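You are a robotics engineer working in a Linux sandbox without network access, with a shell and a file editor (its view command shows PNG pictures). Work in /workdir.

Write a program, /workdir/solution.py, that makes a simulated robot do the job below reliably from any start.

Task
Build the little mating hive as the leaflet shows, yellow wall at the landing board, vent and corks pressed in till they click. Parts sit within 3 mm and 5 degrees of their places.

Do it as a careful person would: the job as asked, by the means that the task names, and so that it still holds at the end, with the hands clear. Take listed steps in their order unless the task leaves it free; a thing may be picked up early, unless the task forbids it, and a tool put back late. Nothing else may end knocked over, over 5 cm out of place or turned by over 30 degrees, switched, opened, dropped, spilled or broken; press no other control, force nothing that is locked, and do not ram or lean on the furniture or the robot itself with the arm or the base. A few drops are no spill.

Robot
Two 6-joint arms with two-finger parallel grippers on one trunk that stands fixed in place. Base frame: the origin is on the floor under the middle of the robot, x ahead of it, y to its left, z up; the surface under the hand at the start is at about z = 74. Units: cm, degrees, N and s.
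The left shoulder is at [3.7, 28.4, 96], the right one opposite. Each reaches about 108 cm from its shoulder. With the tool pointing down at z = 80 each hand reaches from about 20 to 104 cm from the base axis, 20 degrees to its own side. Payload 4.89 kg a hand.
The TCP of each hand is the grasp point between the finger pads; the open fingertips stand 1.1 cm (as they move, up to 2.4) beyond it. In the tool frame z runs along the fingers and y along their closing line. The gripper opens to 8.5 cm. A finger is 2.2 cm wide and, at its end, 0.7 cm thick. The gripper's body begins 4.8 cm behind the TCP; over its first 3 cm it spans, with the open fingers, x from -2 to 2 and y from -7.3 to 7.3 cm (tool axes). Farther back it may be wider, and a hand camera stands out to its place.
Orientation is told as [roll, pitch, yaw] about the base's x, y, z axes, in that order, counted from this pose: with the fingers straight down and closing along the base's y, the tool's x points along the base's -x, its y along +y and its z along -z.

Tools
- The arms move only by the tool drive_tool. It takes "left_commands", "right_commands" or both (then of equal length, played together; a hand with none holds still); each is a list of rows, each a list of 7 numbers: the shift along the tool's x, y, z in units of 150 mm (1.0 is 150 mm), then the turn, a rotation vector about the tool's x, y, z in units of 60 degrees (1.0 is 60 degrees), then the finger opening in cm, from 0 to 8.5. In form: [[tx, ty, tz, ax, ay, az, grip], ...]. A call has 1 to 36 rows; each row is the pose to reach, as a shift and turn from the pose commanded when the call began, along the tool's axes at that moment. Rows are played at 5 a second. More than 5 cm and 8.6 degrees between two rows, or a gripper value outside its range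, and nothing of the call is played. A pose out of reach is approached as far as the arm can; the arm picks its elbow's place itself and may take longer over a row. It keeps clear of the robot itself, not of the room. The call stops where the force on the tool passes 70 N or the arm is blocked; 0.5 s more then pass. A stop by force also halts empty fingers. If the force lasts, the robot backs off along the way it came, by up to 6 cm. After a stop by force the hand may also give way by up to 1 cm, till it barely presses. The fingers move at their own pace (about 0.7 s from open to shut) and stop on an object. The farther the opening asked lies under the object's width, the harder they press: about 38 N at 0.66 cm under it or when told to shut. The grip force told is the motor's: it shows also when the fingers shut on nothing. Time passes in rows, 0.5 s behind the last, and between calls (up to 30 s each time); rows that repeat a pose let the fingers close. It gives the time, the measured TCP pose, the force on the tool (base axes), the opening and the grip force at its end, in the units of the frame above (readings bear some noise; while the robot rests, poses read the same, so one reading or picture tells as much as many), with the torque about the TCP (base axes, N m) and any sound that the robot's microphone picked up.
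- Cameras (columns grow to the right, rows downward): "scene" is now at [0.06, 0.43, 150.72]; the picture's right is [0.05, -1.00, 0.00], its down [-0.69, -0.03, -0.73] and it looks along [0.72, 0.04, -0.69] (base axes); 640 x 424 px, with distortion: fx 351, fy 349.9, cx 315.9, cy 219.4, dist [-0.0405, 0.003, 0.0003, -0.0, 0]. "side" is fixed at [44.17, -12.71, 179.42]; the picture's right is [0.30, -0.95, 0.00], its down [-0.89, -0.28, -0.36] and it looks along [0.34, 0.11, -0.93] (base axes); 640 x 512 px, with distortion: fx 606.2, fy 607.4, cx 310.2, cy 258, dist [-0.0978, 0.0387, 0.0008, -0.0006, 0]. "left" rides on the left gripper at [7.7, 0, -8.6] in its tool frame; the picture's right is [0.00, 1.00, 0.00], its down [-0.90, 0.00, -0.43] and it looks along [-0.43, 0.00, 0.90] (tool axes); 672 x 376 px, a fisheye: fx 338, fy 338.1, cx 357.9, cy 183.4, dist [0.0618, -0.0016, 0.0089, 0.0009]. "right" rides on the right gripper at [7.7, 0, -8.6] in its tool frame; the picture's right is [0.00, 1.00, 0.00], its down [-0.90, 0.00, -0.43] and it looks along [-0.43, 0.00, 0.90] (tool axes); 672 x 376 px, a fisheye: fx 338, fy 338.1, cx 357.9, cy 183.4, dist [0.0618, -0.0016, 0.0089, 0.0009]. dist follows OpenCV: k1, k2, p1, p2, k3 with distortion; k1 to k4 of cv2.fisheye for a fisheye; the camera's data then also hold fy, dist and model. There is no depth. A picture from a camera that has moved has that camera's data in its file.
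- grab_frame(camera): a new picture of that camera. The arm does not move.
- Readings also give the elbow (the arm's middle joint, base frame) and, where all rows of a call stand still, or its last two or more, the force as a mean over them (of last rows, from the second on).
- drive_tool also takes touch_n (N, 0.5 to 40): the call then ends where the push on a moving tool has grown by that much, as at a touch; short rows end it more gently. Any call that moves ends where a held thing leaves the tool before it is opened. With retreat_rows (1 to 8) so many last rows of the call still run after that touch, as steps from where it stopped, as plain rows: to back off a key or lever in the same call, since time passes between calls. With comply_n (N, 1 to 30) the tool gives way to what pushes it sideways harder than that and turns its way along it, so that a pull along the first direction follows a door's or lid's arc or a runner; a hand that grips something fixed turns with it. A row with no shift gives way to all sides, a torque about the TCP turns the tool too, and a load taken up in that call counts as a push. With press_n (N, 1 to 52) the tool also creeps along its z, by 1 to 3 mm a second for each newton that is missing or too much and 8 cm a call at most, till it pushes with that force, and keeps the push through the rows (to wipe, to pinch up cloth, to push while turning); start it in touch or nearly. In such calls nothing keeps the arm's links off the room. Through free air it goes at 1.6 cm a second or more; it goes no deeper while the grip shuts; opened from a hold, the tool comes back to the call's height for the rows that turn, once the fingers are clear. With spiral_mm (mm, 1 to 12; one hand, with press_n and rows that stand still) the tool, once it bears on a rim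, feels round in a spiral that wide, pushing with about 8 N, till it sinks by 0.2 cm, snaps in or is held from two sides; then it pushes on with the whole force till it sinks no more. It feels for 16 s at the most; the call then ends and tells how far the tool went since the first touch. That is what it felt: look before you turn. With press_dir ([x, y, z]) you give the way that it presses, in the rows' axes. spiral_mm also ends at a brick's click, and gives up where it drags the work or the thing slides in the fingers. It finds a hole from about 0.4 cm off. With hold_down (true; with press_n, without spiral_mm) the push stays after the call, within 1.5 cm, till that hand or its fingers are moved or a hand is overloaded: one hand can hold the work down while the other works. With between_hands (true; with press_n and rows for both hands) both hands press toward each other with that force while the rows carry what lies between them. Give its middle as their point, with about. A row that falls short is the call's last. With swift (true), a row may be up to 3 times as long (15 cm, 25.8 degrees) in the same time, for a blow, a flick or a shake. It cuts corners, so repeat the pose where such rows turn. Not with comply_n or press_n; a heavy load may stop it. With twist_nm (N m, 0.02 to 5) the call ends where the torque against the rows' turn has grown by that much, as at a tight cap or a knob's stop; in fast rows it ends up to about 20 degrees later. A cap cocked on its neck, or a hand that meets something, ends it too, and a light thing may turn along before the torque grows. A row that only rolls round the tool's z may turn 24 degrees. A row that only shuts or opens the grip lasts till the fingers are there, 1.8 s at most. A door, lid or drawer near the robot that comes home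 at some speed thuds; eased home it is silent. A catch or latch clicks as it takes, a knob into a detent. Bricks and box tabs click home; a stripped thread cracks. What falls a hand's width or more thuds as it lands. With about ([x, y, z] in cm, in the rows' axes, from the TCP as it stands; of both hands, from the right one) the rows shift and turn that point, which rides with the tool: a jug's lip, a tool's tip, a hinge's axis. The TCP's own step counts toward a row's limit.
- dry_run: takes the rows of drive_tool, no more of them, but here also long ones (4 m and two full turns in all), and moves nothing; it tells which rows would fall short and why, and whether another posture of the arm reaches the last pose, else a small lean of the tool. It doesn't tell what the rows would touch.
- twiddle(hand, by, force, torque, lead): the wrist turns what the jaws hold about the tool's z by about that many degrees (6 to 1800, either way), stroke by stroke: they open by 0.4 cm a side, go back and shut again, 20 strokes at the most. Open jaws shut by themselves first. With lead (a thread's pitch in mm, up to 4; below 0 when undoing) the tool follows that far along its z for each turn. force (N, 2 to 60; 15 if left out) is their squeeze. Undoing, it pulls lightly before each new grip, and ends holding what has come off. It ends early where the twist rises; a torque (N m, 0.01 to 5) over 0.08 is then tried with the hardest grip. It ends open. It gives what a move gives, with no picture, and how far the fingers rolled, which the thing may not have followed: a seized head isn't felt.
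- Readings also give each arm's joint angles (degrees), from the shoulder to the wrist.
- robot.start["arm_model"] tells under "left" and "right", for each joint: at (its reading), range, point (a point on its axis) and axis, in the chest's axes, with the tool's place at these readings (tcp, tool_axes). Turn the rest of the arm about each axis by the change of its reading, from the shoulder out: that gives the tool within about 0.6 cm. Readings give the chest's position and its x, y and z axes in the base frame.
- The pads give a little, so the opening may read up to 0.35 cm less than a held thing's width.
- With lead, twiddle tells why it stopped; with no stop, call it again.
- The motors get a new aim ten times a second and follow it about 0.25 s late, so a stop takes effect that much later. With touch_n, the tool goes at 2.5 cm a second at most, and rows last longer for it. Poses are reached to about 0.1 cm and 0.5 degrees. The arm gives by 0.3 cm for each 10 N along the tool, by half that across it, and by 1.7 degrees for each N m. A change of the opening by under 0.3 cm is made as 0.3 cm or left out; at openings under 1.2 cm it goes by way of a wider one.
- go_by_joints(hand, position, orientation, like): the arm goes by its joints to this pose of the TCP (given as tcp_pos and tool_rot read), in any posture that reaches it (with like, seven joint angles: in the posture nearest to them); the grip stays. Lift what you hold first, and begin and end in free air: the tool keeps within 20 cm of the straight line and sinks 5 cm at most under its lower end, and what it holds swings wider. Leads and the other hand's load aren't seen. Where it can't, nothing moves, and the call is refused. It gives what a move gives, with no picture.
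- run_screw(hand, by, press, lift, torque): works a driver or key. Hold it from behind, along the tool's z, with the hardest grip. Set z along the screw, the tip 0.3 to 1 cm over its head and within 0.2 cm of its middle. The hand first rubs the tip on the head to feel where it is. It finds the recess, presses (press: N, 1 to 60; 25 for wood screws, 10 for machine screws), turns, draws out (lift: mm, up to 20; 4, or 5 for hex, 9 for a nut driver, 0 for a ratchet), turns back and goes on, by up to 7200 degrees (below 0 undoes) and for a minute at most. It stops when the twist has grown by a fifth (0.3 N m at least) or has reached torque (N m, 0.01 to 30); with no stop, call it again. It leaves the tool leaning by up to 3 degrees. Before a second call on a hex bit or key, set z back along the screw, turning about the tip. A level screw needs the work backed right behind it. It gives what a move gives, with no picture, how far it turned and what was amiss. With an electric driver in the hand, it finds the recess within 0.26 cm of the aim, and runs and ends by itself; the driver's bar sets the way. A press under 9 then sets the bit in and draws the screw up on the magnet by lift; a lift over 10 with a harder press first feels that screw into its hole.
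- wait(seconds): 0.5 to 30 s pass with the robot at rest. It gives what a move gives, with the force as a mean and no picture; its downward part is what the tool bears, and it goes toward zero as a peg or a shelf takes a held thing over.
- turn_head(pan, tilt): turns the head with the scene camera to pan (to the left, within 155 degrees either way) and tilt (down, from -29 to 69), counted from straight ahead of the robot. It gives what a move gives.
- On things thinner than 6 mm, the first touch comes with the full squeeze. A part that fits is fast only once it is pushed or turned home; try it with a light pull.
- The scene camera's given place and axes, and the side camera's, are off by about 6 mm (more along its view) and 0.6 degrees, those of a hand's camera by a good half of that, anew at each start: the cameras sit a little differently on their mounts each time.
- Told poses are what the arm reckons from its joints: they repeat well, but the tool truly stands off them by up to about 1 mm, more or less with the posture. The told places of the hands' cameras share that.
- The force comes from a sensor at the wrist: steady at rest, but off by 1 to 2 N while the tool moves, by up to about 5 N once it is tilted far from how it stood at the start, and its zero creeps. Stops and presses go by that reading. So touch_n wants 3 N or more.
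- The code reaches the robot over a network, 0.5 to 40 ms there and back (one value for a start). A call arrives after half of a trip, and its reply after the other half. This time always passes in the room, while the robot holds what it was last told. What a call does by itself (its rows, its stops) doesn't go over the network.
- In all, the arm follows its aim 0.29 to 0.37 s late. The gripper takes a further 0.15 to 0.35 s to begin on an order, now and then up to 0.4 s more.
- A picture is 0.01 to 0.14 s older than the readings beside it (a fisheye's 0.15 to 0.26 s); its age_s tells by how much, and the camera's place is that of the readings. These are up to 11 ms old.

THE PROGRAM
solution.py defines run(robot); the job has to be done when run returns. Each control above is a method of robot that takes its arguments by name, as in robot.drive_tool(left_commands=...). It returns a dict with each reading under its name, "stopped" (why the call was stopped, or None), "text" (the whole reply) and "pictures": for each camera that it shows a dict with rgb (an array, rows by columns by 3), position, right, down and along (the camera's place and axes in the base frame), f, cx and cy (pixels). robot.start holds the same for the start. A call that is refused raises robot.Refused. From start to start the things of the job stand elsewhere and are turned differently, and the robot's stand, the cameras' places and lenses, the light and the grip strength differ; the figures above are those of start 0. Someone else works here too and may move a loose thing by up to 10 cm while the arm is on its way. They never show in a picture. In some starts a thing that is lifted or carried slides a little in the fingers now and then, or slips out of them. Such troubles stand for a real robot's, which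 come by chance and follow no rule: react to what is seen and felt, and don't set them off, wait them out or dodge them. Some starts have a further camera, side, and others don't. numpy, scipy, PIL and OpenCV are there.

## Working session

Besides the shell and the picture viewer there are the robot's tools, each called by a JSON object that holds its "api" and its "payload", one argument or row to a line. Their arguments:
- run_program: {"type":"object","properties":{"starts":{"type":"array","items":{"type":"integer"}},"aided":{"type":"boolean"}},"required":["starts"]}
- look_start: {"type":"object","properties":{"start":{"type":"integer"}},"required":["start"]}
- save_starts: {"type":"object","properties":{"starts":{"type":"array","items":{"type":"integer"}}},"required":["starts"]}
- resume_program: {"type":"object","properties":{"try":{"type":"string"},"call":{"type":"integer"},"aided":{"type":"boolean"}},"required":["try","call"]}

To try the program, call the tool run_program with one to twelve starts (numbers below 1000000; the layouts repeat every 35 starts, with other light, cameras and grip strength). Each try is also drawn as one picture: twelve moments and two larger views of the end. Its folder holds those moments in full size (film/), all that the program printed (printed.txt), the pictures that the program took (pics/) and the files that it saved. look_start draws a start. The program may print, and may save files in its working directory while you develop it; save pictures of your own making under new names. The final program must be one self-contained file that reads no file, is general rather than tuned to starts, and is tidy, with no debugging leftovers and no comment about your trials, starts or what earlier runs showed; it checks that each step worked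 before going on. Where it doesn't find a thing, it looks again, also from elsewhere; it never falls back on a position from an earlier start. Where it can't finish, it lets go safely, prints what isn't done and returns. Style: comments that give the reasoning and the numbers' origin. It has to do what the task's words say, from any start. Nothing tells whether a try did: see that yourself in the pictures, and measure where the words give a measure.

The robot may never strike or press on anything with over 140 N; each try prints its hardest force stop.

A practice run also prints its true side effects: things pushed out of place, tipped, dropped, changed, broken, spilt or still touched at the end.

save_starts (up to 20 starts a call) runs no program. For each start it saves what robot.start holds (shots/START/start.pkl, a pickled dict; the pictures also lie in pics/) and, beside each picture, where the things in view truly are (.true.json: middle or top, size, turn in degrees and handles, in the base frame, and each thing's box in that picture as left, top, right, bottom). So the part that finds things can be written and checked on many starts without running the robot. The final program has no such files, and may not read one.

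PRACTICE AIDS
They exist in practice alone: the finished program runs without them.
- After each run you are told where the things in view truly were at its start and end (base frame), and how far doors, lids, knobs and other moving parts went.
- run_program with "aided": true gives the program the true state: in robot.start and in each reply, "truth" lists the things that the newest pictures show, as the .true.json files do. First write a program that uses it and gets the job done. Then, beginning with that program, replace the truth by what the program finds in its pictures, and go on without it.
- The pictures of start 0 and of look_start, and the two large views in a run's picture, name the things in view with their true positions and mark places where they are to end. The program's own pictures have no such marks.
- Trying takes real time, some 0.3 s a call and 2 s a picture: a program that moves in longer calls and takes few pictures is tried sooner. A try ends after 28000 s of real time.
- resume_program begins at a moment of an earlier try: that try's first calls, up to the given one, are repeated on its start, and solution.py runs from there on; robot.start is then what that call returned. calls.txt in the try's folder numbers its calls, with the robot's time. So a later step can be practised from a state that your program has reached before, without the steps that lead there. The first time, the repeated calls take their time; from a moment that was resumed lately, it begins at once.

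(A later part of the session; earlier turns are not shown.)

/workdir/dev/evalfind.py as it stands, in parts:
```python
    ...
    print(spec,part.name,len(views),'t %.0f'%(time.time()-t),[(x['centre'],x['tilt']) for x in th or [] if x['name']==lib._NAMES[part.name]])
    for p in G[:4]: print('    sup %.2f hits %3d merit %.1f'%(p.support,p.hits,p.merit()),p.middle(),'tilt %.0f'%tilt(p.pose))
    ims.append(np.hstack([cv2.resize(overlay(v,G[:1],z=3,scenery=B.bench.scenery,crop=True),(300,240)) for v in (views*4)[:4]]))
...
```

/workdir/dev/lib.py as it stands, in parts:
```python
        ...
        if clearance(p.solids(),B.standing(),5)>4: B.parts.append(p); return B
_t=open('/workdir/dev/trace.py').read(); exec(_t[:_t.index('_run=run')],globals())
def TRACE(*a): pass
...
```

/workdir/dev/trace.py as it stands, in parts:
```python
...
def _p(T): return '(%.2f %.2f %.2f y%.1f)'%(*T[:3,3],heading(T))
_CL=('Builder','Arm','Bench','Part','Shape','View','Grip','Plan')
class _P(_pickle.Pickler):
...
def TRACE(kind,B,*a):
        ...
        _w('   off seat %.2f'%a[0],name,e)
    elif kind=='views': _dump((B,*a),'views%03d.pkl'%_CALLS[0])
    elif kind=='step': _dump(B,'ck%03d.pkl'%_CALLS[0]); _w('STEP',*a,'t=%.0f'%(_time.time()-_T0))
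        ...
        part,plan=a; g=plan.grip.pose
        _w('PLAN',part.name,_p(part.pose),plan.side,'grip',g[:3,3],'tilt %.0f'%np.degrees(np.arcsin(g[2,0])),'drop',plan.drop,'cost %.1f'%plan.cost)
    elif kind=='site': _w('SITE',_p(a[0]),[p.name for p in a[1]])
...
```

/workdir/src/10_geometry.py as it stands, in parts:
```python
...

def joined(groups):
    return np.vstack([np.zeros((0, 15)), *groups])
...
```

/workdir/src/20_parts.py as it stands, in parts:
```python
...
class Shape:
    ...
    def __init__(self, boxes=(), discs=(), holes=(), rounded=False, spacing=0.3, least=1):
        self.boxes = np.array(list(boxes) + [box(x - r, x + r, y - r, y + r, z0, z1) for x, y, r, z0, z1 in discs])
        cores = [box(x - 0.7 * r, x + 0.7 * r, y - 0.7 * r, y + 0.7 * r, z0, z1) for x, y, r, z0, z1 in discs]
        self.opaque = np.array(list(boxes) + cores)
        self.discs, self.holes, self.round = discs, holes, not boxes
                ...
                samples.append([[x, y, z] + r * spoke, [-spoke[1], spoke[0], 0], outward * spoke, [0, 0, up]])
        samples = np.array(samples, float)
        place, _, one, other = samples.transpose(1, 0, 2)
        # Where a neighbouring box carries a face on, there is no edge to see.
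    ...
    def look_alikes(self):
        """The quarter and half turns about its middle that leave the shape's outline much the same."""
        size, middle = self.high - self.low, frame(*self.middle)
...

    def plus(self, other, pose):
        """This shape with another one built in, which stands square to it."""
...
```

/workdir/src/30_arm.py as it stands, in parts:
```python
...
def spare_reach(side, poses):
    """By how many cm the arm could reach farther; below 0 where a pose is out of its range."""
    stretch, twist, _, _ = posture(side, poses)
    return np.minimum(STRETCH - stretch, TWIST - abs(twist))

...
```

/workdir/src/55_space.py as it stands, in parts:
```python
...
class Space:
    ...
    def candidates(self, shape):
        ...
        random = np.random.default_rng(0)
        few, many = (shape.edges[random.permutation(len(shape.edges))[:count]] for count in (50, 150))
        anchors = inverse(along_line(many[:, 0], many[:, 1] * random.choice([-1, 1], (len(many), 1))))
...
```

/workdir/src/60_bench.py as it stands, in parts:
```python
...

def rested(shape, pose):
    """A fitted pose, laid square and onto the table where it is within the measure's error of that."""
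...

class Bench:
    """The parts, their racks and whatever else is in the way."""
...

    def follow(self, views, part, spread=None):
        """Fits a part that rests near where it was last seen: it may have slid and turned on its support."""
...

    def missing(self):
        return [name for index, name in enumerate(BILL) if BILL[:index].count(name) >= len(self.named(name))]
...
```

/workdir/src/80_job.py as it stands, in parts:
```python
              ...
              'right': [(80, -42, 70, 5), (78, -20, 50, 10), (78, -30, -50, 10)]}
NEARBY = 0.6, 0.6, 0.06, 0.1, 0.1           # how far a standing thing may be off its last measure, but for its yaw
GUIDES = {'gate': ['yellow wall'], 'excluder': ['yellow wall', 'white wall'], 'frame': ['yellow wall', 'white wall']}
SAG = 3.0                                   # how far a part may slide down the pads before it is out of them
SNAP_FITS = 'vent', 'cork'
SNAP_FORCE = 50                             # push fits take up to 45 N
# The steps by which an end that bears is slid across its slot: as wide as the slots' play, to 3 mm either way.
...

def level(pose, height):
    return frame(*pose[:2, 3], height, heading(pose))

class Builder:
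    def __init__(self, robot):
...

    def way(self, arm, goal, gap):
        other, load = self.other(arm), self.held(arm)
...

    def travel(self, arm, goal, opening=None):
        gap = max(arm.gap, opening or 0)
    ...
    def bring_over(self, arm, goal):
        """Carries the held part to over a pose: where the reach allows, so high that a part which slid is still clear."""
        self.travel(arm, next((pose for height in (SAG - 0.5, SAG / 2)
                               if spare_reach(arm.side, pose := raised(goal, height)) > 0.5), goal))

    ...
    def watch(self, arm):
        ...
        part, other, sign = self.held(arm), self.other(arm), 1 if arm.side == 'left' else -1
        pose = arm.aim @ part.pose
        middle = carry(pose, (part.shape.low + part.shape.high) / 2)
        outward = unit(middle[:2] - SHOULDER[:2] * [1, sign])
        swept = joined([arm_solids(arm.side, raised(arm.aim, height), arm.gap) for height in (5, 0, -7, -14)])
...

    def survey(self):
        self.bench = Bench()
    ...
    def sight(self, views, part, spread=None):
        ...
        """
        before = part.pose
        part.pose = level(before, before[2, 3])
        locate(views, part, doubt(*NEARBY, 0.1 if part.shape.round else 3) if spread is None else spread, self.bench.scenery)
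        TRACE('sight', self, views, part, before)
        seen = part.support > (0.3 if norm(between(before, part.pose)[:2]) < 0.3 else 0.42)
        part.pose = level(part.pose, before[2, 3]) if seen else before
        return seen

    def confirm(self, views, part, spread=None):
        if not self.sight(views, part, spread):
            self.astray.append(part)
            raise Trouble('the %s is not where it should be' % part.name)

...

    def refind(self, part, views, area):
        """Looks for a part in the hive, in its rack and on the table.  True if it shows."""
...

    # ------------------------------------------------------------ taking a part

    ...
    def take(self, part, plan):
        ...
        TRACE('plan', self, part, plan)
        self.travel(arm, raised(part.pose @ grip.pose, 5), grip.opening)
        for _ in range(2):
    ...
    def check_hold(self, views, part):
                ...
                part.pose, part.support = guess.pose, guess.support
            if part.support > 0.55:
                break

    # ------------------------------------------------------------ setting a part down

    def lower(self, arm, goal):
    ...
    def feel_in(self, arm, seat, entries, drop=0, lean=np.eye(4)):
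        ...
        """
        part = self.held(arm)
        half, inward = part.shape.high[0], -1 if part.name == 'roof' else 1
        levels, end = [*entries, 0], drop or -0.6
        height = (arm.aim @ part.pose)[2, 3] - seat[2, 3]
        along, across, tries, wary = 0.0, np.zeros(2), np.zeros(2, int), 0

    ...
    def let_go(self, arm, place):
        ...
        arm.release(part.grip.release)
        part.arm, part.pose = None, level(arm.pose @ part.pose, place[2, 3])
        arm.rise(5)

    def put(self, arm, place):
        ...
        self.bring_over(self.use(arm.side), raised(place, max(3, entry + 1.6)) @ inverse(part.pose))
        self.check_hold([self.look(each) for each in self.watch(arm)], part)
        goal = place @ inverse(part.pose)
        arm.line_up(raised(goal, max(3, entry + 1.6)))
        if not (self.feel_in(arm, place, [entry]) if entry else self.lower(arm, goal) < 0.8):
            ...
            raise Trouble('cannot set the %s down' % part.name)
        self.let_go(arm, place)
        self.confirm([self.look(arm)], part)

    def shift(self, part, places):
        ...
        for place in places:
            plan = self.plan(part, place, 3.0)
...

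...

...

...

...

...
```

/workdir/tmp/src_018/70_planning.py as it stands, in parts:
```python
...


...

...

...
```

View /workdir/tmp/g2.png

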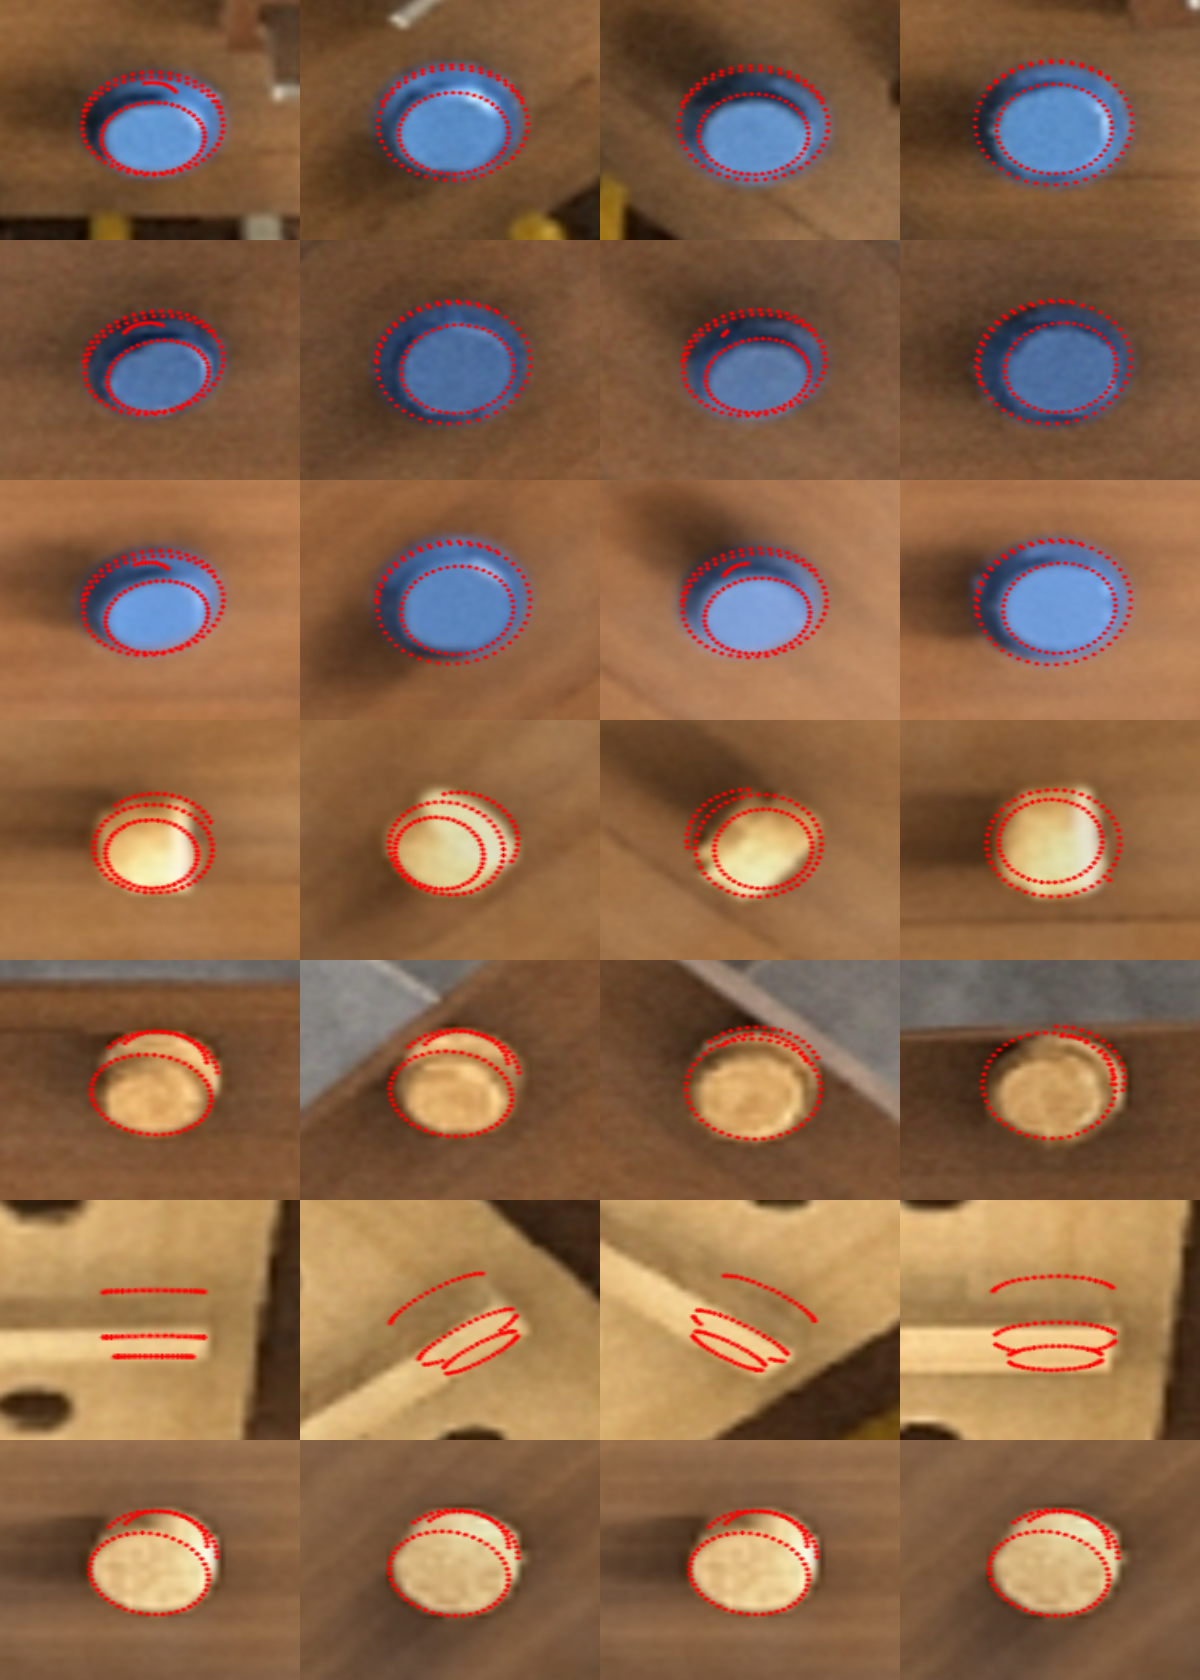

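```bash
cd /workdir && cat > src/75_righting.py <<'EOF'


# ---------------------------------------------------------------- planning for a fallen part

# The leans at which a part may be let go.  At small ones it falls onto its foot; from its side it is taken again.
LEANS = {'vent': (0, 20, 35, 50, 65, 75, 90), 'cork': (0, 20, 35, 75, 90), 'feeder': (0, 20, 90)}
WEIGHT = 0.007                              # of a cubic cm: a long wall weighs 1.4 N


class Pinch(Grip):
    """A grip anywhere on a part.  The hand comes to it and leaves it along its fingers."""

    def backed(self, pose, distance):
        return pose @ frame(z=-distance)


def rests(part):
    """The attitudes in which a part may be set on the table, the most upright first, each with its lean."""
    middle = frame(*part.shape.middle)
    return [(abs(lean), raised(part.shape.on_table(middle @ frame(pitch=lean) @ inverse(middle)), -TABLE))
            for size in LEANS.get(part.name, (0,)) for lean in {size, -size}]


def face_pairs(shape):
    """Where a shape has two faces that the fingers can span: frames with y along the closing line, and half sizes."""
    for one, other, order in itertools.product(shape.boxes, shape.boxes, ([0, 1, 2], [2, 0, 1], [1, 2, 0])):
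        low, high = np.maximum(one[0], other[0]), np.minimum(one[1], other[1])
        low[order[1]], high[order[1]] = one[0, order[1]], other[1, order[1]]
        face, half = frame(*(low + high) / 2), (high - low)[order] / 2
        face[:3, :3] = np.eye(3)[:, order]
        if half.min() > 0.1 and half[1] < 3.7 and (not shape.round or order[1] == 1):
            yield face, half * [not shape.round, 1, 1]          # a disc meets the pads along a line


def bites(tips, half):
    """By how much pads with their ends at some poses would have to be off to miss a face."""
    across, along = tips[:, ::2, 0][:, :2], tips[:, ::2, 2][:, :2]
    middle, half = tips[:, ::2, 3][:, :2] - 1.85 * along, half[::2]
    return np.min([*(half + 1.1 * abs(across) + 1.85 * abs(along) - abs(middle)).T,
                   1.1 + abs(across) @ half - abs(dot(middle, across)), 1.85 + abs(along) @ half - abs(dot(middle, along))], 0)


def lowest(poses, boxes):
    """The height of the lowest corner of some boxes, for each of their poses."""
    boxes, up = np.array(boxes), poses[:, 2, :3]
    return (up @ boxes.mean(1).T - abs(up) @ (boxes[:, 1] - boxes[:, 0]).T / 2).min(1) + poses[:, 2, 3]


def pinches(part, count=2500):
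    """Random pinches of a fallen part that allow to set it down more upright, as costs, sides, turns, poses and widths."""
    random, shape, found = np.random.default_rng(0), part.shape, []
    weight = WEIGHT * np.prod(np.diff(shape.boxes, axis=1), -1).sum()
    useful = [(lean, rest) for lean, rest in rests(part) if lean <= max(0, np.degrees(np.arccos(part.pose[2, 2])) - 30)]
    for (face, half), turn in itertools.product(face_pairs(shape), turns(part.name)[:6 if shape.round else 1]):
        tips = screws(random.integers(0, 72, (count, 1)) * 5.0 * np.eye(6)[4]) @ screws(random.integers(0, 2, (count, 1)) * 180.0 * np.eye(6)[5])
        tips[:, :3, 3] = random.uniform(-1, 1, (count, 3)) * (half + 1.2) * [1, 0, 1]
        width, lying = 2 * half[1], part.pose @ turn @ face @ tips
        # Fingers that would end in the table are drawn back to just over it.
        sunk = TABLE + 0.1 - lowest(lying, [slab(1.1, half[1] + 0.65, -1, 0)])
        tips[:, :3, 3] -= tips[:, :3, 2] * np.where(lying[:, 2, 2] < -0.3, np.maximum(sunk, 0) / np.maximum(-lying[:, 2, 2], 0.3), 0)[:, None]
        bite = np.clip(bites(tips, half), 1e-3, 1.5)
        # The weight turns a part between the pads the more easily, the farther off its middle they are.
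        lever = norm((tips[:, :3, 3] - bite[:, None] * tips[:, :3, 2] - carry(inverse(face), shape.middle))[:, ::2])
        poses = face @ tips @ frame(z=-fingertip(width))
        setting = np.min([np.where(lowest(rest @ poses, hand_boxes(width + 0.8)) > 0.1, lean / 15 + 1 + (rest @ poses)[:, 2, 2], np.inf)
                          for lean, rest in useful], 0)
        lying = part.pose @ turn @ poses
        costs = np.where((bite > 0.22) & (lying[:, 2, 2] < 0.1), (0.7 + weight * lever / 3) / bite + setting + 1 + lying[:, 2, 2], np.inf)
        for side in SIDES:
            found += [(cost, side, turn, pose, width) for cost, pose in zip(costs + strain(side, lying, 8), poses) if cost < np.inf]
    return sorted(found, key=lambda pinch: pinch[0])


def stands(bench, part, places, side, grip):
    """Poses at some free places in which a hand can set down a part that it holds by a grip, the best first."""
    others, obstacles = joined([bench.standing([part]), bench.foreign]), bench.obstacles([part])
    for _, rest in rests(part):
        if lowest((rest @ grip.pose)[None], hand_boxes(grip.release)) > 0.03:
            poses = (places[:, None] @ turns(part.name) @ rest).reshape(-1, 4, 4)
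            costs = np.linspace(0, 3, len(poses)) + strain(side, poses @ grip.pose, 7)
            for pose in poses[np.argsort(costs)[:np.isfinite(costs).sum()]][:1500:3]:
                if all(clearance(hand, others) > 1 and clearance(hand, obstacles) > 0
                       for hand in (arm_solids(side, grip.backed(pose @ grip.pose, back), grip.release) for back in (0, 5))):
                    yield pose


def righting(bench, part):
    """The best plan to take a fallen part so that it can be set down more upright, or None."""
    obstacles, own, failures = bench.obstacles([part]), solids(np.eye(4), part.shape.boxes), 0
    places = spare_places(bench, part)
    for cost, side, turn, pose, width in pinches(part):
        if clearance(solids(pose, hand_boxes(width + 0.3)), own) < 0.12:
            continue
        lying = part.pose @ turn @ pose
        for spare in (2.0, 0.8):
            grip = Pinch(pose, width, min(8.5, width + spare), width + 0.8, cost)
            if all(clearance(solids(grip.backed(pose, back), hand_boxes(gap)), own) > 0.12
                   and clearance(arm_solids(side, grip.backed(lying, back), gap), obstacles) > 0.06
                   for gap, back in ((width + 0.3, 0), *((grip.opening, back) for back in (0, 1.5, 3, 5)))):
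                place = next(stands(bench, part, places, side, grip), None)
                if (place is not None and route(side, PARKED[side], grip.backed(lying, 5), grip.opening, joined([]), bench.obstacles())
                        and route(side, raised(lying, 3), raised(place, 3) @ pose, width, solids(inverse(pose), part.shape.boxes), obstacles)):
                    return Plan(side, grip, turn, 0, cost)
                failures += 1
                break
        if failures == 25:
            break
    return None


def dragging(bench, part):
    """How to slide a flat part under the fingertips until it stands over the table's edge and can be pinched there.

    Gives the arm's side, its opening and its poses, or None.  The way has two straight legs; on the first
    the part may still lie on other things.
    """
    start, others = part.middle(), joined([bench.standing([part]), bench.foreign])
    flat = part.shape.on_table(squared(part.shape, part.pose))
    outline = carry(flat, part.shape.edges[:, 0]) - start
    gap = min(5.0, np.sort(part.shape.high - part.shape.low)[1] - 3.2)
    top = start[2] + np.ptp(outline[:, 2]) / 2 + fingertip(gap)

    def shifts(first, second):
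        return np.linspace([*first, 0], [*second, 0], int(norm(np.subtract(first, second)) / 0.6) + 2)

    @functools.cache
    def passable(first, second, lying):
        pose = flat if lying else part.pose
        need = 0.4 if lying else min(0.4, clearance(part.solids(), others) - 0.15)
        return all(clearance(solids(shifted(pose, shift), part.shape.boxes), others) > need for shift in shifts(first, second)[::-2])

    @functools.cache
    def takeable(goal):
        trial = copy.copy(bench)
        trial.parts = [other for other in bench.parts if other is not part]
        return righting(trial, Part(part.name, shifted(flat, [*goal, 0]))) is not None

    # The part's middle stays 2 cm inside the edge.
    goals = [(bench.front + max(2.0, -outline[:, 0].min() - 3) - start[0], y) for y in np.arange(-42, 43, 3.0)]
    goals = [goal for goal in goals if bench.room(start[:2] + goal + [4, 0]) > 5.5 and passable(goal, goal, True)]
    corners = [(x, y) for x in np.arange(-30, 13, 2.0) for y in np.arange(-24, 25, 2.0) if bench.room(start[:2] + [x, y]) > 4]
    for corner, goal in sorted(itertools.product([(0, 0), *corners], goals), key=lambda way: norm(way[0]) + norm(np.subtract(*way))):
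        if passable((0, 0), corner, False) and passable(corner, goal, True) and takeable(goal):
            way = np.vstack([shifts((0, 0), corner), shifts(corner, goal)])
            for yaw, side in itertools.product((0, 45, -45, 90, -90, 135, -135), SIDES):
                poses = np.array([shifted(tool(*start[:2], top, yaw), shift) for shift in way])
                if strain(side, poses, 5).max() < 1 and all(clearance(arm_solids(side, pose, gap), others) > 0.5 for pose in poses[::3]):
                    return side, gap, list(poses)
    return None
EOF
cat > tmp/e.py <<'EOF'
from ed import ed
ed('20',
'''        cores = [box(x - 0.7 * r, x + 0.7 * r, y - 0.7 * r, y + 0.7 * r, z0, z1) for x, y, r, z0, z1 in discs]
''','''        cores = [box(x - a * r, x + a * r, y - b * r, y + b * r, z0, z1) for x, y, r, z0, z1 in discs
                 for a, b in ((0.38, 0.92), (0.7, 0.7), (0.92, 0.38))]
''',
'''        samples = np.array(samples, float)
''','''        # A disc's side counts as 24 flat faces; the edge between two of them shows only as an outline.
        for (x, y, r, z0, z1), angle in itertools.product(discs, range(0, 360, 15)):
            spoke, one, other = (frame(yaw=angle + turn)[:3, 0] for turn in (0, -7.5, 7.5))
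            samples += [[[x, y, z] + r * spoke, [0, 0, 1], one, other] for z in np.arange(z0 + 0.2, z1 - 0.15, 0.2)]
        samples = np.array(samples, float)
''',
('''        """The quarter and half turns''','''    def plus('''),'''        """The turns about its middle that leave the shape's outline much the same."""
        size, middle = self.high - self.low, frame(*self.middle)
        if self.round:
            turns = [frame(yaw=yaw, pitch=pitch) for pitch in range(0, 181, 45) for yaw in range(0, 360, 30 if pitch % 180 else 360)]
        else:
            turns = [turn for turn in (screw([0, 0, 0, *vector]) for vector in Rotation.create_group('O').as_rotvec(degrees=True))
                     if abs(abs(turn[:3, :3]) @ size - size).max() < 0.7]
        return [middle @ turn @ inverse(middle) for turn in turns]

''')
ed('40',
'''    index = np.nonzero((facing.max(0) > 0.1) & (abs''','''    shown = np.where(dot(one, other) > 0.5, facing.prod(0) < 0, facing.max(0) > 0.1)
    index = np.nonzero(shown & (abs''')
ed('55',
'''        few, many = (shape.edges[random.permutation(len(shape.edges))[:count]] for count in (50, 150))''',
'''        sharp = shape.edges[dot(shape.edges[:, 2], shape.edges[:, 3]) < 0.5]
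        few, many = (random.permutation(sharp)[:count] for count in (50, 150))''')
ed('30',
'''    stretch, twist, _, _ = posture(side, poses)
    return np.minimum(STRETCH - stretch, TWIST - abs(twist))''','''    stretch, twist, _, axis = posture(side, poses)
    # The wrist loses a degree of freedom where the tool points along the elbow's axis.
    return np.min([STRETCH - stretch, TWIST - abs(twist), 50 * (0.92 - abs(dot(axis, poses[..., :3, 2])))], 0)''')
ed('60',
('def rested','class Bench'),'''def squared(shape, pose):
    """A pose turned about the shape's middle until the axis that is nearest to the vertical stands vertical."""
    up = pose[:3, abs(pose[2, :3]).argmax()]
    middle, axis = frame(*carry(pose, shape.middle)), np.cross(up * np.sign(up[2]), [0, 0, 1])
    return middle @ screw([0, 0, 0, *unit(axis) * np.degrees(np.arcsin(norm(axis)))]) @ inverse(middle) @ pose


''',
('    def follow(','    def missing('),'''    def follow(self, views, part, spread=None, tries=4000):
        """Fits a part that rests near where it was last seen: it may have slid and turned on its support."""
        before, spins = part.pose, part.shape.round and abs(part.pose[2, 2]) > 0.999
        if spread is None:
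            spread = doubt(0.6, 0.6, 0.06, 0.1, 0.1, 0.1 if spins else 3, about=inverse(before) @ frame(*part.middle()))
        locate(views, part, spread, self.scenery, tries)
        part.pose = slid(before, part.pose)

    def fallen_guesses(self, name, views, area, hints):
        """Guesses at a part that may lie any way up: first those that lie square on something, then those that lean."""
        shape, others = SHAPES[name], self.obstacles()

        def guess(pose):
            there, turn = Part(name, pose), 30 / shape.radius
            for _ in range(2):
                fit(views, {there: doubt(0.5, 0.5, 0.5, turn, turn, turn, about=frame(*shape.middle))}, self.scenery, reaches=(6, 3, 1.5))
            return there

        def possible(pose, slack):
            return abs(clearance(solids(pose, shape.opaque), others)) < slack and self.room(carry(pose, shape.middle)) > 0

        poses = (pose for pose in Space(self, views, *area, PAINT.get(name, 'pale')).candidates(shape) if possible(pose, 1.2))
        rough = distinct(sorted(map(guess, [*hints, *itertools.islice(poses, 8)]), key=Part.merit, reverse=True), 1.0)
        leaning = sorted((guess(there.pose @ turn) for there in rough[:3] for turn in shape.look_alikes()), key=Part.merit)
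        leaning, square = [there for there in leaning if possible(there.pose, 0.7)][-12:], []
        for there in leaning:
            pose = squared(shape, there.pose)
            if np.radians(norm(between(pose, there.pose)[3:])) * shape.radius < 0.8:
                lying = shape.on_table(pose)
                square.append(Part(name, lying if pose[2, 3] - lying[2, 3] < 0.4 else pose))
                self.follow(views, square[-1], tries=0)
        return square, leaning

    def guesses(self, part, views, area, places):
        """Where a lost part may be, the likeliest first: at one of some places, upright within an area, or fallen there."""
        chart, standing = self.chart(views, area), [Part(part.name, place, part.shape) for place in places]
        for there, place in zip(standing, places):
            fit(views, {there: doubt(0.2, 0.1, 0.03, 0.3, 0.3, 0.5)}, self.scenery, reaches=(4, 2.5, 1.5))
            there.pose = slid(place, there.pose)
        for rest in [frame(z=TABLE)] + [rest_pose(part.name)] * (part.name in RACKS):
            standing += filter(None, [self.find(part.name, part.shape, chart, rest)])
        hints = [there.pose for there in standing if there.support > 0.25]
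        square, leaning = ([], []) if part.name == 'floor' else self.fallen_guesses(part.name, views, area, hints)
        # The more a pose is free to move, the more edges it finds anywhere.
        ranked = [(there.merit() * bonus, there) for group, bonus in ((standing, 1.15), (square, 1.12), (leaning, 1)) for there in group]
        return [there for _, there in sorted(ranked, key=lambda guess: -guess[0])]

''',
'''class Bench:''','''def distinct(guesses, distance):
    """Those guesses that lie apart from all before them."""
    return [there for index, there in enumerate(guesses)
            if all(norm(there.middle() - other.middle()) > distance for other in guesses[:index])]


class Bench:''')
ed('50',
'''    poses = screws(np.random.default_rng(0).uniform(-1, 1, (tries, 6)) @ spread.T)
''','''    poses = screws(np.random.default_rng(0).uniform(-1, 1, (max(1, tries), 6)) @ spread.T)
''',
'''*poses[np.argsort(-scores)[:4]]]''','''*poses[np.argsort(-scores)[:min(4, tries)]]]''')
ed('70',
'''        self.pose, self.width, self.opening, self.release, self.cost = pose, width, opening, release, cost
''','''        self.pose, self.width, self.opening, self.release, self.cost = pose, width, opening, release, cost

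    def backed(self, pose, distance):
        """Where the hand is, so far before it takes hold or after it has let go."""
        return raised(pose, distance)
''',
'''    places = places[bench.room((places @ corners.T).transpose(0, 2, 1)).min(1) > 2]
    apart = distances(places, part.shape, joined([bench.standing([part]), bench.foreign, keep_clear]))
    cost = norm(places[:, :2, 3] - part.home[:2, 3]) / 30 + np.where(apart > ELBOW_ROOM - 1, np.maximum(0, 7 - apart), np.inf)
''','''    edge = bench.room((places @ corners.T).transpose(0, 2, 1)).min(1)
    apart = distances(places, part.shape, joined([bench.standing([part]), bench.foreign, keep_clear]))
    cost = norm(places[:, :2, 3] - part.home[:2, 3]) / 30 + np.maximum(0, 7 - apart) + np.maximum(0, 7 - edge) / 2
    cost[(apart < ELBOW_ROOM - 1) | (edge < 2)] = np.inf
''',
'''def best_plan(''','''def skim(side, start, goal, gap, load, obstacles):
    """Rows that carry a load toward a goal just over the table, for as far as that way is free.

    It rises by up to 3 cm over low things and ends 8 cm short of the goal.
    """
    way, rows = goal[:2, 3] - start[:2, 3], [start]
    for distance in np.arange(1.5, norm(way) - 8, 1.5):
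        ahead = (shifted(start, [*distance * unit(way), rise]) for rise in (0, 1.5, 3) if start[2, 3] + rise > rows[-1][2, 3] - 0.1)
        pose = next((pose for pose in ahead if strain(side, pose, 10) < 1
                     and clearance(joined([arm_solids(side, pose, gap), moved(pose, load)]), obstacles) > 2), None)
        if pose is None:
            break
        rows += [raised(rows[-1], pose[2, 3] - rows[-1][2, 3])] * int(pose[2, 3] > rows[-1][2, 3] + 0.1) + [pose]
    return rows[1:]


def best_plan(''',
'''        carried = np.hstack([carry(pose, load[:, :3]), load[:, 3:6], (load[:, 6:].reshape(-1, 3) @ pose[:3, :3].T).reshape(-1, 9)])
        return clearance(joined([arm_solids(side, pose, gap), carried, carried - sunk * np.eye(15)[2]]), obstacles, margin + 0.1)
''','''        bodies = [arm_solids(side, pose, gap), moved(pose, load), moved(raised(pose, -sunk), load)]
        return clearance(joined(bodies), obstacles, margin + 0.1)
''')
ed('10',
'''def joined(groups):''','''def moved(pose, rows):
    """Solids that are given in a pose's frame, in its parent frame."""
    return np.hstack([carry(pose, rows[:, :3]), rows[:, 3:6], (rows[:, 6:].reshape(-1, 3) @ pose[:3, :3].T).reshape(-1, 9)])


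def joined(groups):''')
ed('70','''    moved = norm(sites[:, :2, 3] - floor.pose[:2, 3])''','''    shift = norm(sites[:, :2, 3] - floor.pose[:2, 3])''','np.where(moved > 0, 1 + moved / 40','np.where(shift > 0, 1 + shift / 40')
ed('80',
'''NEARBY = 0.6, 0.6, 0.06, 0.1, 0.1           # how far a standing thing may be off its last measure, but for its yaw
''','',
'''SNAP_FITS = ''','''SMALL = 'vent', 'cork', 'gate', 'feeder'    # these could bounce or roll off the table, so they are carried low and slowly
SNAP_FITS = ''',
('def level(','class Builder'),'',
('    def way(','    def travel('),'''    def obstacles(self, arm):
        """All that an arm has to keep clear of, with the other hand and its load."""
        other = self.other(arm)
        return joined([self.bench.obstacles(), arm_solids(other.side, other.aim, other.gap),
                       *(moved(other.aim, part.solids()) for part in self.bench.parts if part.arm is other)])

    def way(self, arm, goal, gap):
        load = self.held(arm)
        return route(arm.side, arm.aim, goal, gap, load.solids() if load else joined([]), self.obstacles(arm), SAG if load else 0)

''',
'''        self.travel(arm, next((pose for height in (SAG - 0.5, SAG / 2)
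''','''        part = self.held(arm)
        if part.name in SMALL and (rows := skim(arm.side, arm.aim, goal, arm.gap, part.solids(), self.obstacles(arm))):
            arm.sweep(rows)
        self.travel(arm, next((pose for height in (SAG - 0.5, SAG / 2)
''',
'''        pose = arm.aim @ part.pose
        middle = carry(pose, (part.shape.low + part.shape.high) / 2)
''','''        pose, middle = arm.aim @ part.pose, carry(arm.aim, part.middle())
''',
'''    def survey(self):''','''    def look_close(self, point):
        """Views of one place from near by and from up to four sides, as far apart as the reach allows."""
        views, yaws = [], []
        for side in sorted(SIDES, key=lambda side: norm(point - SHOULDER * [1, 1 if side == 'left' else -1, 1])):
            for yaw, distance in itertools.product((0, 90, -90, 170, 45, -45, 135, -135), (24, 32)):
                # The camera looks down at 55 degrees, with the point 10 degrees off its axis, clear of the fingers.
                spot = tool(*carry(frame(*point, yaw), distance * np.array([-0.57, 0, 0.82])), yaw, 20) @ frame(*-EYE)
                if (len(views) < 4 and all(abs(wrap(yaw - other)) > 40 for other in yaws) and spare_reach(side, spot) > 0.5
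                        and clearance(arm_solids(side, spot, 8.5), self.bench.obstacles()) > 2 and spot[2, 3] > point[2] + 9
                        and self.way(self.use(side), spot, 8.5) is not None):
                    self.travel(self.arms[side], spot, 8.5)
                    views.append(self.look(self.arms[side]))
                    yaws.append(yaw)
            if len(views) > 2:
                break
        return views

    def survey(self):''',
('''        before = part.pose
        part.pose = level(before, before[2, 3])''','''    def confirm('''),'''        before = part.pose
        self.bench.follow(views, part, spread)
        TRACE('sight', self, views, part, before)
        seen = part.support > (0.3 if norm(part.middle() - carry(before, part.shape.middle)) < 0.3 else 0.42)
        part.pose = part.pose if seen else before
        return seen

''',
('    def refind(','    # ------------------------------------------------------------ taking'),'''    def refind(self, part, views, low, high):
        """Looks for a part within an area, and at the best guesses from near by.  True if it shows."""
        def guesses(views, low, high, *more):
            return self.bench.guesses(part, views, (np.maximum(low, AREA[0]), np.minimum(high, AREA[1])), [*places, *more])

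        places = [part.home] + [self.hive.pose @ seat for name, seat in STEPS[self.built:][:1] if name == part.name]
        for guess in distinct(guesses(views, low, high), 3.0)[:2]:
            TRACE('guess', self, guess)
            if guess.support > 0.3:
                # Only a large part that stands upright is sure from afar.
                if guess.support < 0.55 or guess.fallen() or part.shape.round:
                    self.bench.parts.append(guess)
                    close, middle, reach = self.look_close(guess.middle()), guess.middle()[:2], part.shape.radius + 3
                    self.bench.parts.remove(guess)
                    TRACE('close', self, close, part, guess, views)
                    guess = guesses(close if len(close) > 2 else close + views, middle - reach, middle + reach, guess.pose)[0]
                    TRACE('guess', self, guess)
                if guess.support > 0.4:
                    part.pose = guess.pose
                    return True
        return False

    def search(self, part):
        """Finds a part that was moved or has fallen: round its last place first, then all over the table."""
        if part in self.bench.parts:
            self.bench.parts.remove(part)
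        point = part.middle()[:2]
        views = self.look_round(point)
        TRACE('views', self, views, part)
        if not (views and self.refind(part, views, point - 22, point + 22)):
            views += self.look_from(OUTLOOKS)
            tiles = sorted(np.array(list(itertools.product((70, 95), range(-55, 71, 25)))), key=lambda tile: norm(tile - point))
            if not any(self.refind(part, views, tile - 22, tile + 22) for tile in tiles):
                raise Trouble('cannot find the ' + part.name)
        self.bench.parts.append(part)
        self.astray.remove(part)
        self.check_on([other for other in self.bench.parts if other is not part and norm(other.middle()[:2] - point) < 20], views)

    def check_on(self, parts, views):
        """Notes those parts as astray that should show well in some views and don't."""
        for part in parts:
            if not self.sight(views, part) and part.hits > 60 * part.support and part not in self.astray:
                self.astray.append(part)

    def recheck(self):
        """After a trouble of unknown cause: looks whether everything still stands where it stood."""
        views = self.look_from(OUTLOOKS)
        self.check_on(self.bench.parts, views)
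        if not self.astray:
            self.bench.map_table(self.bench.chart(views))

''',
('''        self.travel(arm, raised(part.pose @ grip.pose, 5), grip.opening)''','''        self.astray.append(part)
        raise Trouble('could not take'''),'''        self.travel(arm, grip.backed(part.pose @ grip.pose, 5), grip.opening)
        for _ in range(2):
            self.confirm([self.look(arm)], part)
            pose = part.pose @ grip.pose
            arm.line_up(grip.backed(pose, 5))
            if arm.move(pose, step=0.5, touch_n=4) or norm(between(arm.pose, pose)[:3]) < 0.25:
                if arm.grasp(grip.width):
                    part.home = part.home if part.fallen() else part.pose
                    part.arm, part.grip, part.pose = arm, grip, inverse(grip.pose)
                    arm.rise(3 if isinstance(grip, Pinch) else lift_for(part))
                    return arm
                arm.release(grip.opening)
            arm.sweep(line(arm.side, arm.aim, grip.backed(pose, 5), 2.0))
''',
'''        part.arm, part.pose = None, level(arm.pose @ part.pose, place[2, 3])
        arm.rise(5)
''','''        part.arm, part.pose = None, slid(place, arm.pose @ part.pose)
        arm.sweep(line(arm.side, arm.aim, part.grip.backed(arm.aim, 5), 2.0))
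''',
'''        self.check_hold([self.look(each) for each in self.watch(arm)], part)
        goal = place @ inverse(part.pose)
''','''        self.check_hold([self.look(each) for each in self.watch(arm)], part)
        goal = place @ inverse(part.pose)
''',
'''        self.let_go(arm, place)
        self.confirm([self.look(arm)], part)
''','''        self.let_go(arm, place)
        if part.fallen():
            self.astray.append(part)
        else:
            self.confirm([self.look(arm)], part)

    def set_down(self, arm):
        """Sets the held part on a free place of the table, as upright as the hold allows."""
        part = self.held(arm)
        part.grip = copy.copy(part.grip)
        part.grip.pose = inverse(part.pose)
        self.use(arm.side)
        for place in itertools.islice(stands(self.bench, part, spare_places(self.bench, part), arm.side, part.grip), 0, 60, 4):
            if self.way(arm, raised(place, 3) @ part.grip.pose, arm.gap):
                TRACE('stand', self, place[:3, 3], place[:3, 2])
                return self.put(arm, place)
        raise Trouble('no room to set the %s down' % part.name)
''',
'''            if part.support > 0.55:
                break
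''','''            if part.support > 0.55:
                break
        if norm(between(inverse(part.grip.pose), part.pose)[3:]) > 7:
            raise Trouble('the %s has turned in the fingers' % part.name)
''',
'''            if norm(between(inverse(plan.grip.pose), part.pose)[3:]) > 7:
                raise Trouble('the %s has turned in the fingers' % part.name)
''','',
'''            if part.name in MOVABLE:
                self.shift''','''            if part.pose[2, 3] < TABLE + 0.2 and part.name not in ('crown board', 'roof'):
                self.shift''',
('    def empty_hands(','    def finish('),'''    def empty_hands(self):
        """Puts down what a hand still holds: where it came from if it lies in the fingers as it did there, else on the table."""
        for arm in self.arms.values():
            part = self.held(arm)
            if part and arm.holding:
                home = part.home @ inverse(part.pose)
                if (not isinstance(part.grip, Pinch) and spare_reach(arm.side, raised(home, 5)) > 0
                        and hand_room(arm.side, home, part.grip.release, self.bench.obstacles(), 6) > 0.06):
                    part.grip = Grip(inverse(part.pose), part.grip.width, part.grip.opening, part.grip.release, 0)
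                    try:
                        self.put(arm, part.home)
                    except Trouble as trouble:
                        print(trouble)
            if part and part.arm and arm.holding:
                self.set_down(arm)
            elif part and part.arm:
                part.arm, part.pose = None, arm.pose @ part.pose
                self.bench.parts.remove(part)
                self.astray.append(part)

    def drag(self, part, side, opening, poses):
        """Slides a flat part along under the fingertips."""
        arm = self.use(side)
        TRACE('drag', self, side, poses[0][:3, 3], poses[-1][:3, 3])
        self.travel(arm, raised(poses[0], 4), opening)
        self.lower(arm, poses[0])
        part.pose = shifted(part.pose, poses[-1][:3, 3] - poses[0][:3, 3])
        self.astray.append(part)
        for first in range(0, len(poses), 25):
            rows = [raised(pose, arm.aim[2, 3] - pose[2, 3]) for pose in poses[first:first + 25]]
            arm.play([arm.aim] * 4 + rows + rows[-1:] * 2, press_n=DRAG_FORCE)
        arm.rise(5)

    def right(self, part):
        """One move toward getting a fallen part back on its foot."""
        if plan := righting(self.bench, part):
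            part.pose = part.pose @ plan.turn
            self.set_down(self.take(part, plan))
        elif way := not part.shape.round and dragging(self.bench, part):
            self.drag(part, *way)
        else:
            raise Trouble('cannot get hold of the fallen ' + part.name)

    def recover(self):
        """Frees the hands, finds out how things stand and stands up what has fallen."""
        held = any(part.arm for part in self.bench.parts)
        self.empty_hands()
        if not self.astray and not held:
            self.recheck()
        for _ in range(8):
            fallen = [part for part in self.bench.parts if part.fallen()]
            if self.astray:
                self.search(self.astray[0])
            elif fallen:
                self.right(max(fallen, key=lambda part: part.middle()[2]))
            else:
                return
        raise Trouble('things are still out of order')

    def persist(self, step):
        """Does a step, and after a trouble tries again."""
        for attempt in range(8):
            try:
                if attempt and self.hive:
                    self.recover()
                return step()
            except Trouble as trouble:
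                print(trouble)
                TRACE('TROUBLE', self, trouble)
        raise Trouble('gave up')

''',
'''SNAP_FORCE = ''','''DRAG_FORCE = 8                              # several times any flat part's weight, so that the pads' friction wins
SNAP_FORCE = ''')
ed('dev/trace.py',
"""    elif kind=='views':""","""    elif kind=='guess': g=a[0]; _w('  guess',g.name,g.middle(),'up',g.pose[:3,2],'sup %.2f hits %d'%(g.support,g.hits),_truth(g.name,g.pose))
    elif kind=='close': _dump((B,*a,_TRUTH[0]),'close%03d.pkl'%_CALLS[0])
    elif kind=='views':""",
"_CL=('Builder','Arm','Bench','Part','Shape','View','Grip','Plan')","_CL=('Builder','Arm','Bench','Part','Shape','View','Grip','Plan','Pinch')",
"""'tilt %.0f'%np.degrees(np.arcsin(g[2,0])),""","""'tilt %.0f'%np.degrees(np.arcsin(g[2,0])) if type(plan.grip) is Grip else 'PINCH w%.1f along %s close %s; world along %s'%(plan.grip.width,g[:3,2],g[:3,1],(part.pose@g)[:3,2]),""")
EOF
./py tmp/e.py
cat > dev/evalright.py <<'EOF'
"""Finder + righting planner on saved search views: evalright.py run:NNN ..."""
from evalfind import *
import os
for spec in sys.argv[1:]:
    B,views,part,th=load(spec); t=time.time(); c=part.pose[:2,3]; f='tmp/found_%s.npy'%spec.replace(':','_')
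    if not os.path.exists(f):
        G=B.bench.guesses(part,views,(c-22,c+22),[part.home]); np.save(f,G[0].pose)
        for p in distinct(G,1)[:3]: print('    sup %.2f hits %3d merit %.1f'%(p.support,p.hits,p.merit()),p.middle(),'tilt %.0f'%tilt(p.pose))
    part.pose=np.load(f); B.bench.parts.append(part)
    print(spec,part.name,part.middle(),'tilt %.0f'%tilt(part.pose),'t %.0f'%(time.time()-t),[(x['centre'],x['tilt']) for x in th or [] if x['name']==lib._NAMES[part.name] and x['tilt']]); t=time.time()
    if not part.fallen(): continue
    plan=righting(B.bench,part)
    if plan:
        g=plan.grip; L=part.pose@plan.turn@g.pose; pl=next(stands(B.bench,part,spare_places(B.bench,part),plan.side,g))
        print('   PINCH',plan.side,'cost %.1f w %.1f open %.1f'%(plan.cost,g.width,g.opening),'tip',(g.pose@frame(z=fingertip(g.width)))[:3,3],'along',g.pose[:3,2],'world',L[:3,2],'set at',pl[:3,3],'tilt %.0f'%tilt(pl),(pl@g.pose)[:3,2],'t %.0f'%(time.time()-t))
    else:
        t1=time.time()-t; d=dragging(B.bench,part); print('   DRAG',d and (d[0],d[1],d[2][0][:3,3],d[2][-1][:3,3],len(d[2])),'t %.0f %.0f'%(t1,time.time()-t))
EOF
(./py dev/evalright.py 018_start26:83 018_start28:81 018_start26:311 018_start27:300 015_start13:338 017_start21:392 017_start24:382 017_start25:033 > tmp/o1.txt 2>&1) & ./py dev/evalright.py 018_start26:276 018_start27:156 018_start28:215 018_start29:133 018_start29:151 018_start29:167 018_start27:172 2>&1 | tail -50; wait; cat tmp/o1.txt
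```

```text
    sup 0.53 hits 386 merit 10.4 [ 87.15 -25.54  80.29] tilt 0
    sup 0.59 hits 327 merit 10.8 [ 86.95 -33.03  84.69] tilt 37
    sup 0.33 hits 187 merit 4.6 [ 86.96 -32.87  80.  ] tilt 0
018_start26:276 frame [ 87.15 -25.54  80.29] tilt 0 t 14 [([87.1, -33.0, 84.4], 36)]
    sup 0.65 hits 502 merit 14.5 [60.16  8.45 74.2 ] tilt 90
    sup 0.36 hits 258 merit 5.8 [76.4   3.98 80.12] tilt 104
    sup 0.41 hits 191 merit 5.7 [77.38  3.89 81.24] tilt 43
018_start27:156 gate [60.16  8.45 74.2 ] tilt 90 t 13 [([60.2, 8.5, 74.2], 90)]
   PINCH left cost 3.0 w 5.4 open 7.4 tip [0.   0.68 2.68] along [ 0.   -0.71 -0.71] world [ 0.69 -0.14 -0.71] set at [65.5 19.5 74. ] tilt 0 [-0.71 -0.   -0.71] t 2
    sup 0.74 hits 343 merit 13.8 [ 70.05 -22.38  75.86] tilt 90
    sup 0.60 hits 298 merit 10.3 [ 70.07 -18.76  75.79] tilt 90
    sup 0.55 hits 225 merit 8.2 [ 70.04 -20.19  75.86] tilt 90
018_start28:215 excluder [ 70.05 -22.38  75.86] tilt 90 t 13 [([70.0, -22.3, 75.9], 90)]
   PINCH right cost 5.8 w 0.9 open 2.9 tip [ 6.74 -0.5   9.05] along [0.5  0.87 0.  ] world [ 0.    0.5  -0.87] set at [ 71.5 -51.   74. ] tilt 0 [ 0.87 -0.5   0.  ] t 3
    sup 0.40 hits 502 merit 8.9 [ 83.05 -13.34  81.73] tilt 152
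    sup 0.20 hits 137 merit 2.3 [ 78.68 -11.51  84.78] tilt 106
    sup 0.10 hits 100 merit 1.0 [ 84.03 -15.37  79.3 ] tilt 0
018_start29:133 yellow wall [ 83.05 -13.34  81.73] tilt 152 t 14 [([83.1, -12.7, 80.9], 28)]
   DRAG ('right', 5.0, array([ 83.05, -13.34,  88.61]), array([ 64.45, -16.34,  88.61]), 39) t 2 4
    sup 0.63 hits 265 merit 10.3 [64.87 -9.1  77.12] tilt 4
    sup 0.27 hits 154 merit 3.4 [ 85.06 -22.1   83.97] tilt 128
018_start29:151 gate [64.87 -9.1  77.12] tilt 4 t 13 [([65.0, -9.0, 77.2], 7)]
   PINCH left cost 0.5 w 0.4 open 2.4 tip [-0.57  0.    2.26] along [-0.09  0.   -1.  ] world [ 0.07 -0.08 -0.99] set at [80.5  1.5 74. ] tilt 0 [-0.    0.09 -1.  ] t 1
    sup 0.63 hits 327 merit 11.3 [ 67.63 -17.89  76.4 ] tilt 90
    sup 0.05 hits  45 merit 0.4 [ 66.04 -23.55  78.7 ] tilt 0
018_start29:167 feeder [ 67.63 -17.89  76.4 ] tilt 90 t 12 [([67.6, -17.8, 76.4], 90)]
   DRAG ('left', 5.0, array([ 67.63, -17.89,  80.88]), array([ 59.6 , -17.89,  80.88]), 16) t 3 6
    sup 0.34 hits 119 merit 3.7 [ 88.8  -53.11  88.14] tilt 129
    sup 0.38 hits  82 merit 3.5 [ 86.76 -54.64  91.59] tilt 94
    sup 0.26 hits  92 merit 2.5 [ 87.79 -54.3   91.74] tilt 96
018_start27:172 feeder [ 88.8  -53.11  88.14] tilt 129 t 7 [([71.5, -64.6, 78.6], 162)]
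   PINCH right cost 7.8 w 4.8 open 6.8 tip [-0.67  0.    4.74] along [-0.34  0.    0.94] world [ 0.77 -0.1  -0.64] set at [ 68.5 -48.2  78.4] tilt 90 [-0.    0.94 -0.34] t 5
/workdir/src/75_righting.py:53: RuntimeWarning: invalid value encountered in arccos
  useful = [(lean, rest) for lean, rest in rests(part) if lean <= max(0, np.degrees(np.arccos(part.pose[2, 2])) - 30)]
    sup 0.59 hits 231 merit 9.0 [70.03 -9.55 75.  ] tilt 180
018_start26:83 vent [70.03 -9.55 75.  ] tilt 180 t 13 [([70.0, -9.5, 75.0], 180)]
   PINCH left cost 7.4 w 4.0 open 6.0 tip [-0.56  0.    1.35] along [-0.5   0.    0.87] world [ 0.44 -0.24 -0.87] set at [75.    6.87 76.  ] tilt 90 [-0.43 -0.75 -0.5 ] t 2
    sup 0.64 hits 247 merit 10.1 [66.75 26.44 75.  ] tilt 180
    sup 0.07 hits  31 merit 0.4 [66.75 28.82 75.  ] tilt 0
018_start28:81 vent [66.75 26.44 75.  ] tilt 180 t 14 [([66.8, 26.4, 75.0], 180)]
   DRAG None t 0 5
    sup 0.65 hits 223 merit 9.7 [69.26 18.8  75.37] tilt 94
    sup 0.50 hits 162 merit 6.4 [84.18 34.83 75.36] tilt 56
    sup 0.01 hits   4 merit 0.0 [67.87 27.02 75.  ] tilt 0
018_start26:311 cork [69.26 18.8  75.37] tilt 94 t 13 [([69.1, 18.9, 75.5], 93)]
   PINCH left cost 1.6 w 3.0 open 3.8 tip [-0.03  0.    0.84] along [ 0.64  0.   -0.77] world [-0.09 -0.82 -0.57] set at [67. 18. 74.] tilt 0 [ 0.64  0.   -0.77] t 0
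    sup 0.64 hits 254 merit 10.2 [59.33 37.34 75.2 ] tilt 173
    sup 0.01 hits   2 merit 0.0 [63.29 45.26 75.  ] tilt 0
018_start27:300 cork [59.33 37.34 75.2 ] tilt 173 t 13 [([59.5, 37.3, 75.0], 180)]
   PINCH left cost 5.5 w 3.0 open 5.0 tip [-0.29  0.    0.66] along [-1.    0.   -0.09] world [0.97 0.25 0.02] set at [67.5  19.79 74.66] tilt 35 [-0.66 -0.38 -0.64] t 1
    sup 0.70 hits 675 merit 18.2 [72.3   1.94 77.2 ] tilt 91
    sup 0.35 hits 258 merit 5.6 [79.12  0.67 76.98] tilt 92
    sup 0.20 hits 197 merit 2.8 [78.5   0.83 77.9 ] tilt 92
015_start13:338 yellow wall [72.3   1.94 77.2 ] tilt 91 t 14 []
   PINCH right cost 5.4 w 0.9 open 2.9 tip [-6.15 -0.92  4.85] along [ 0.    0.98 -0.17] world [ 0.11  0.17 -0.98] set at [ 76. -42.  74.] tilt 0 [ 0.    0.98 -0.17] t 7
    sup 0.65 hits 606 merit 16.0 [67.87  9.15 86.11] tilt 71
    sup 0.46 hits 203 merit 6.5 [58.99 11.   82.18] tilt 92
    sup 0.07 hits  37 merit 0.4 [ 87.24 -29.16  80.  ] tilt 0
017_start21:392 frame [67.87  9.15 86.11] tilt 71 t 10 []
   PINCH left cost 1.6 w 1.7 open 3.7 tip [3.11 0.   6.9 ] along [-0.26  0.   -0.97] world [ 0.9  -0.23 -0.37] set at [ 64. -21.  74.] tilt 0 [-0.   -0.26 -0.97] t 1
    sup 0.68 hits 516 merit 15.3 [65.48 44.99 74.2 ] tilt 90
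    sup 0.08 hits   8 merit 0.2 [64.99 -8.91 77.2 ] tilt 0
017_start24:382 gate [65.48 44.99 74.2 ] tilt 90 t 8 []
   DRAG ('left', np.float64(2.2), array([65.48, 44.99, 76.8 ]), array([59.6 , 41.99, 76.8 ]), 15) t 2 3
    sup 0.56 hits 304 merit 9.8 [ 74.9  -44.83  76.4 ] tilt 90
    sup 0.01 hits   6 merit 0.0 [ 66.69 -18.27  78.7 ] tilt 0
017_start25:033 feeder [ 74.9  -44.83  76.4 ] tilt 90 t 8 []
   DRAG ('right', 5.0, array([ 74.9 , -44.83,  80.88]), array([ 60.2 , -44.83,  80.88]), 28) t 1 6
```

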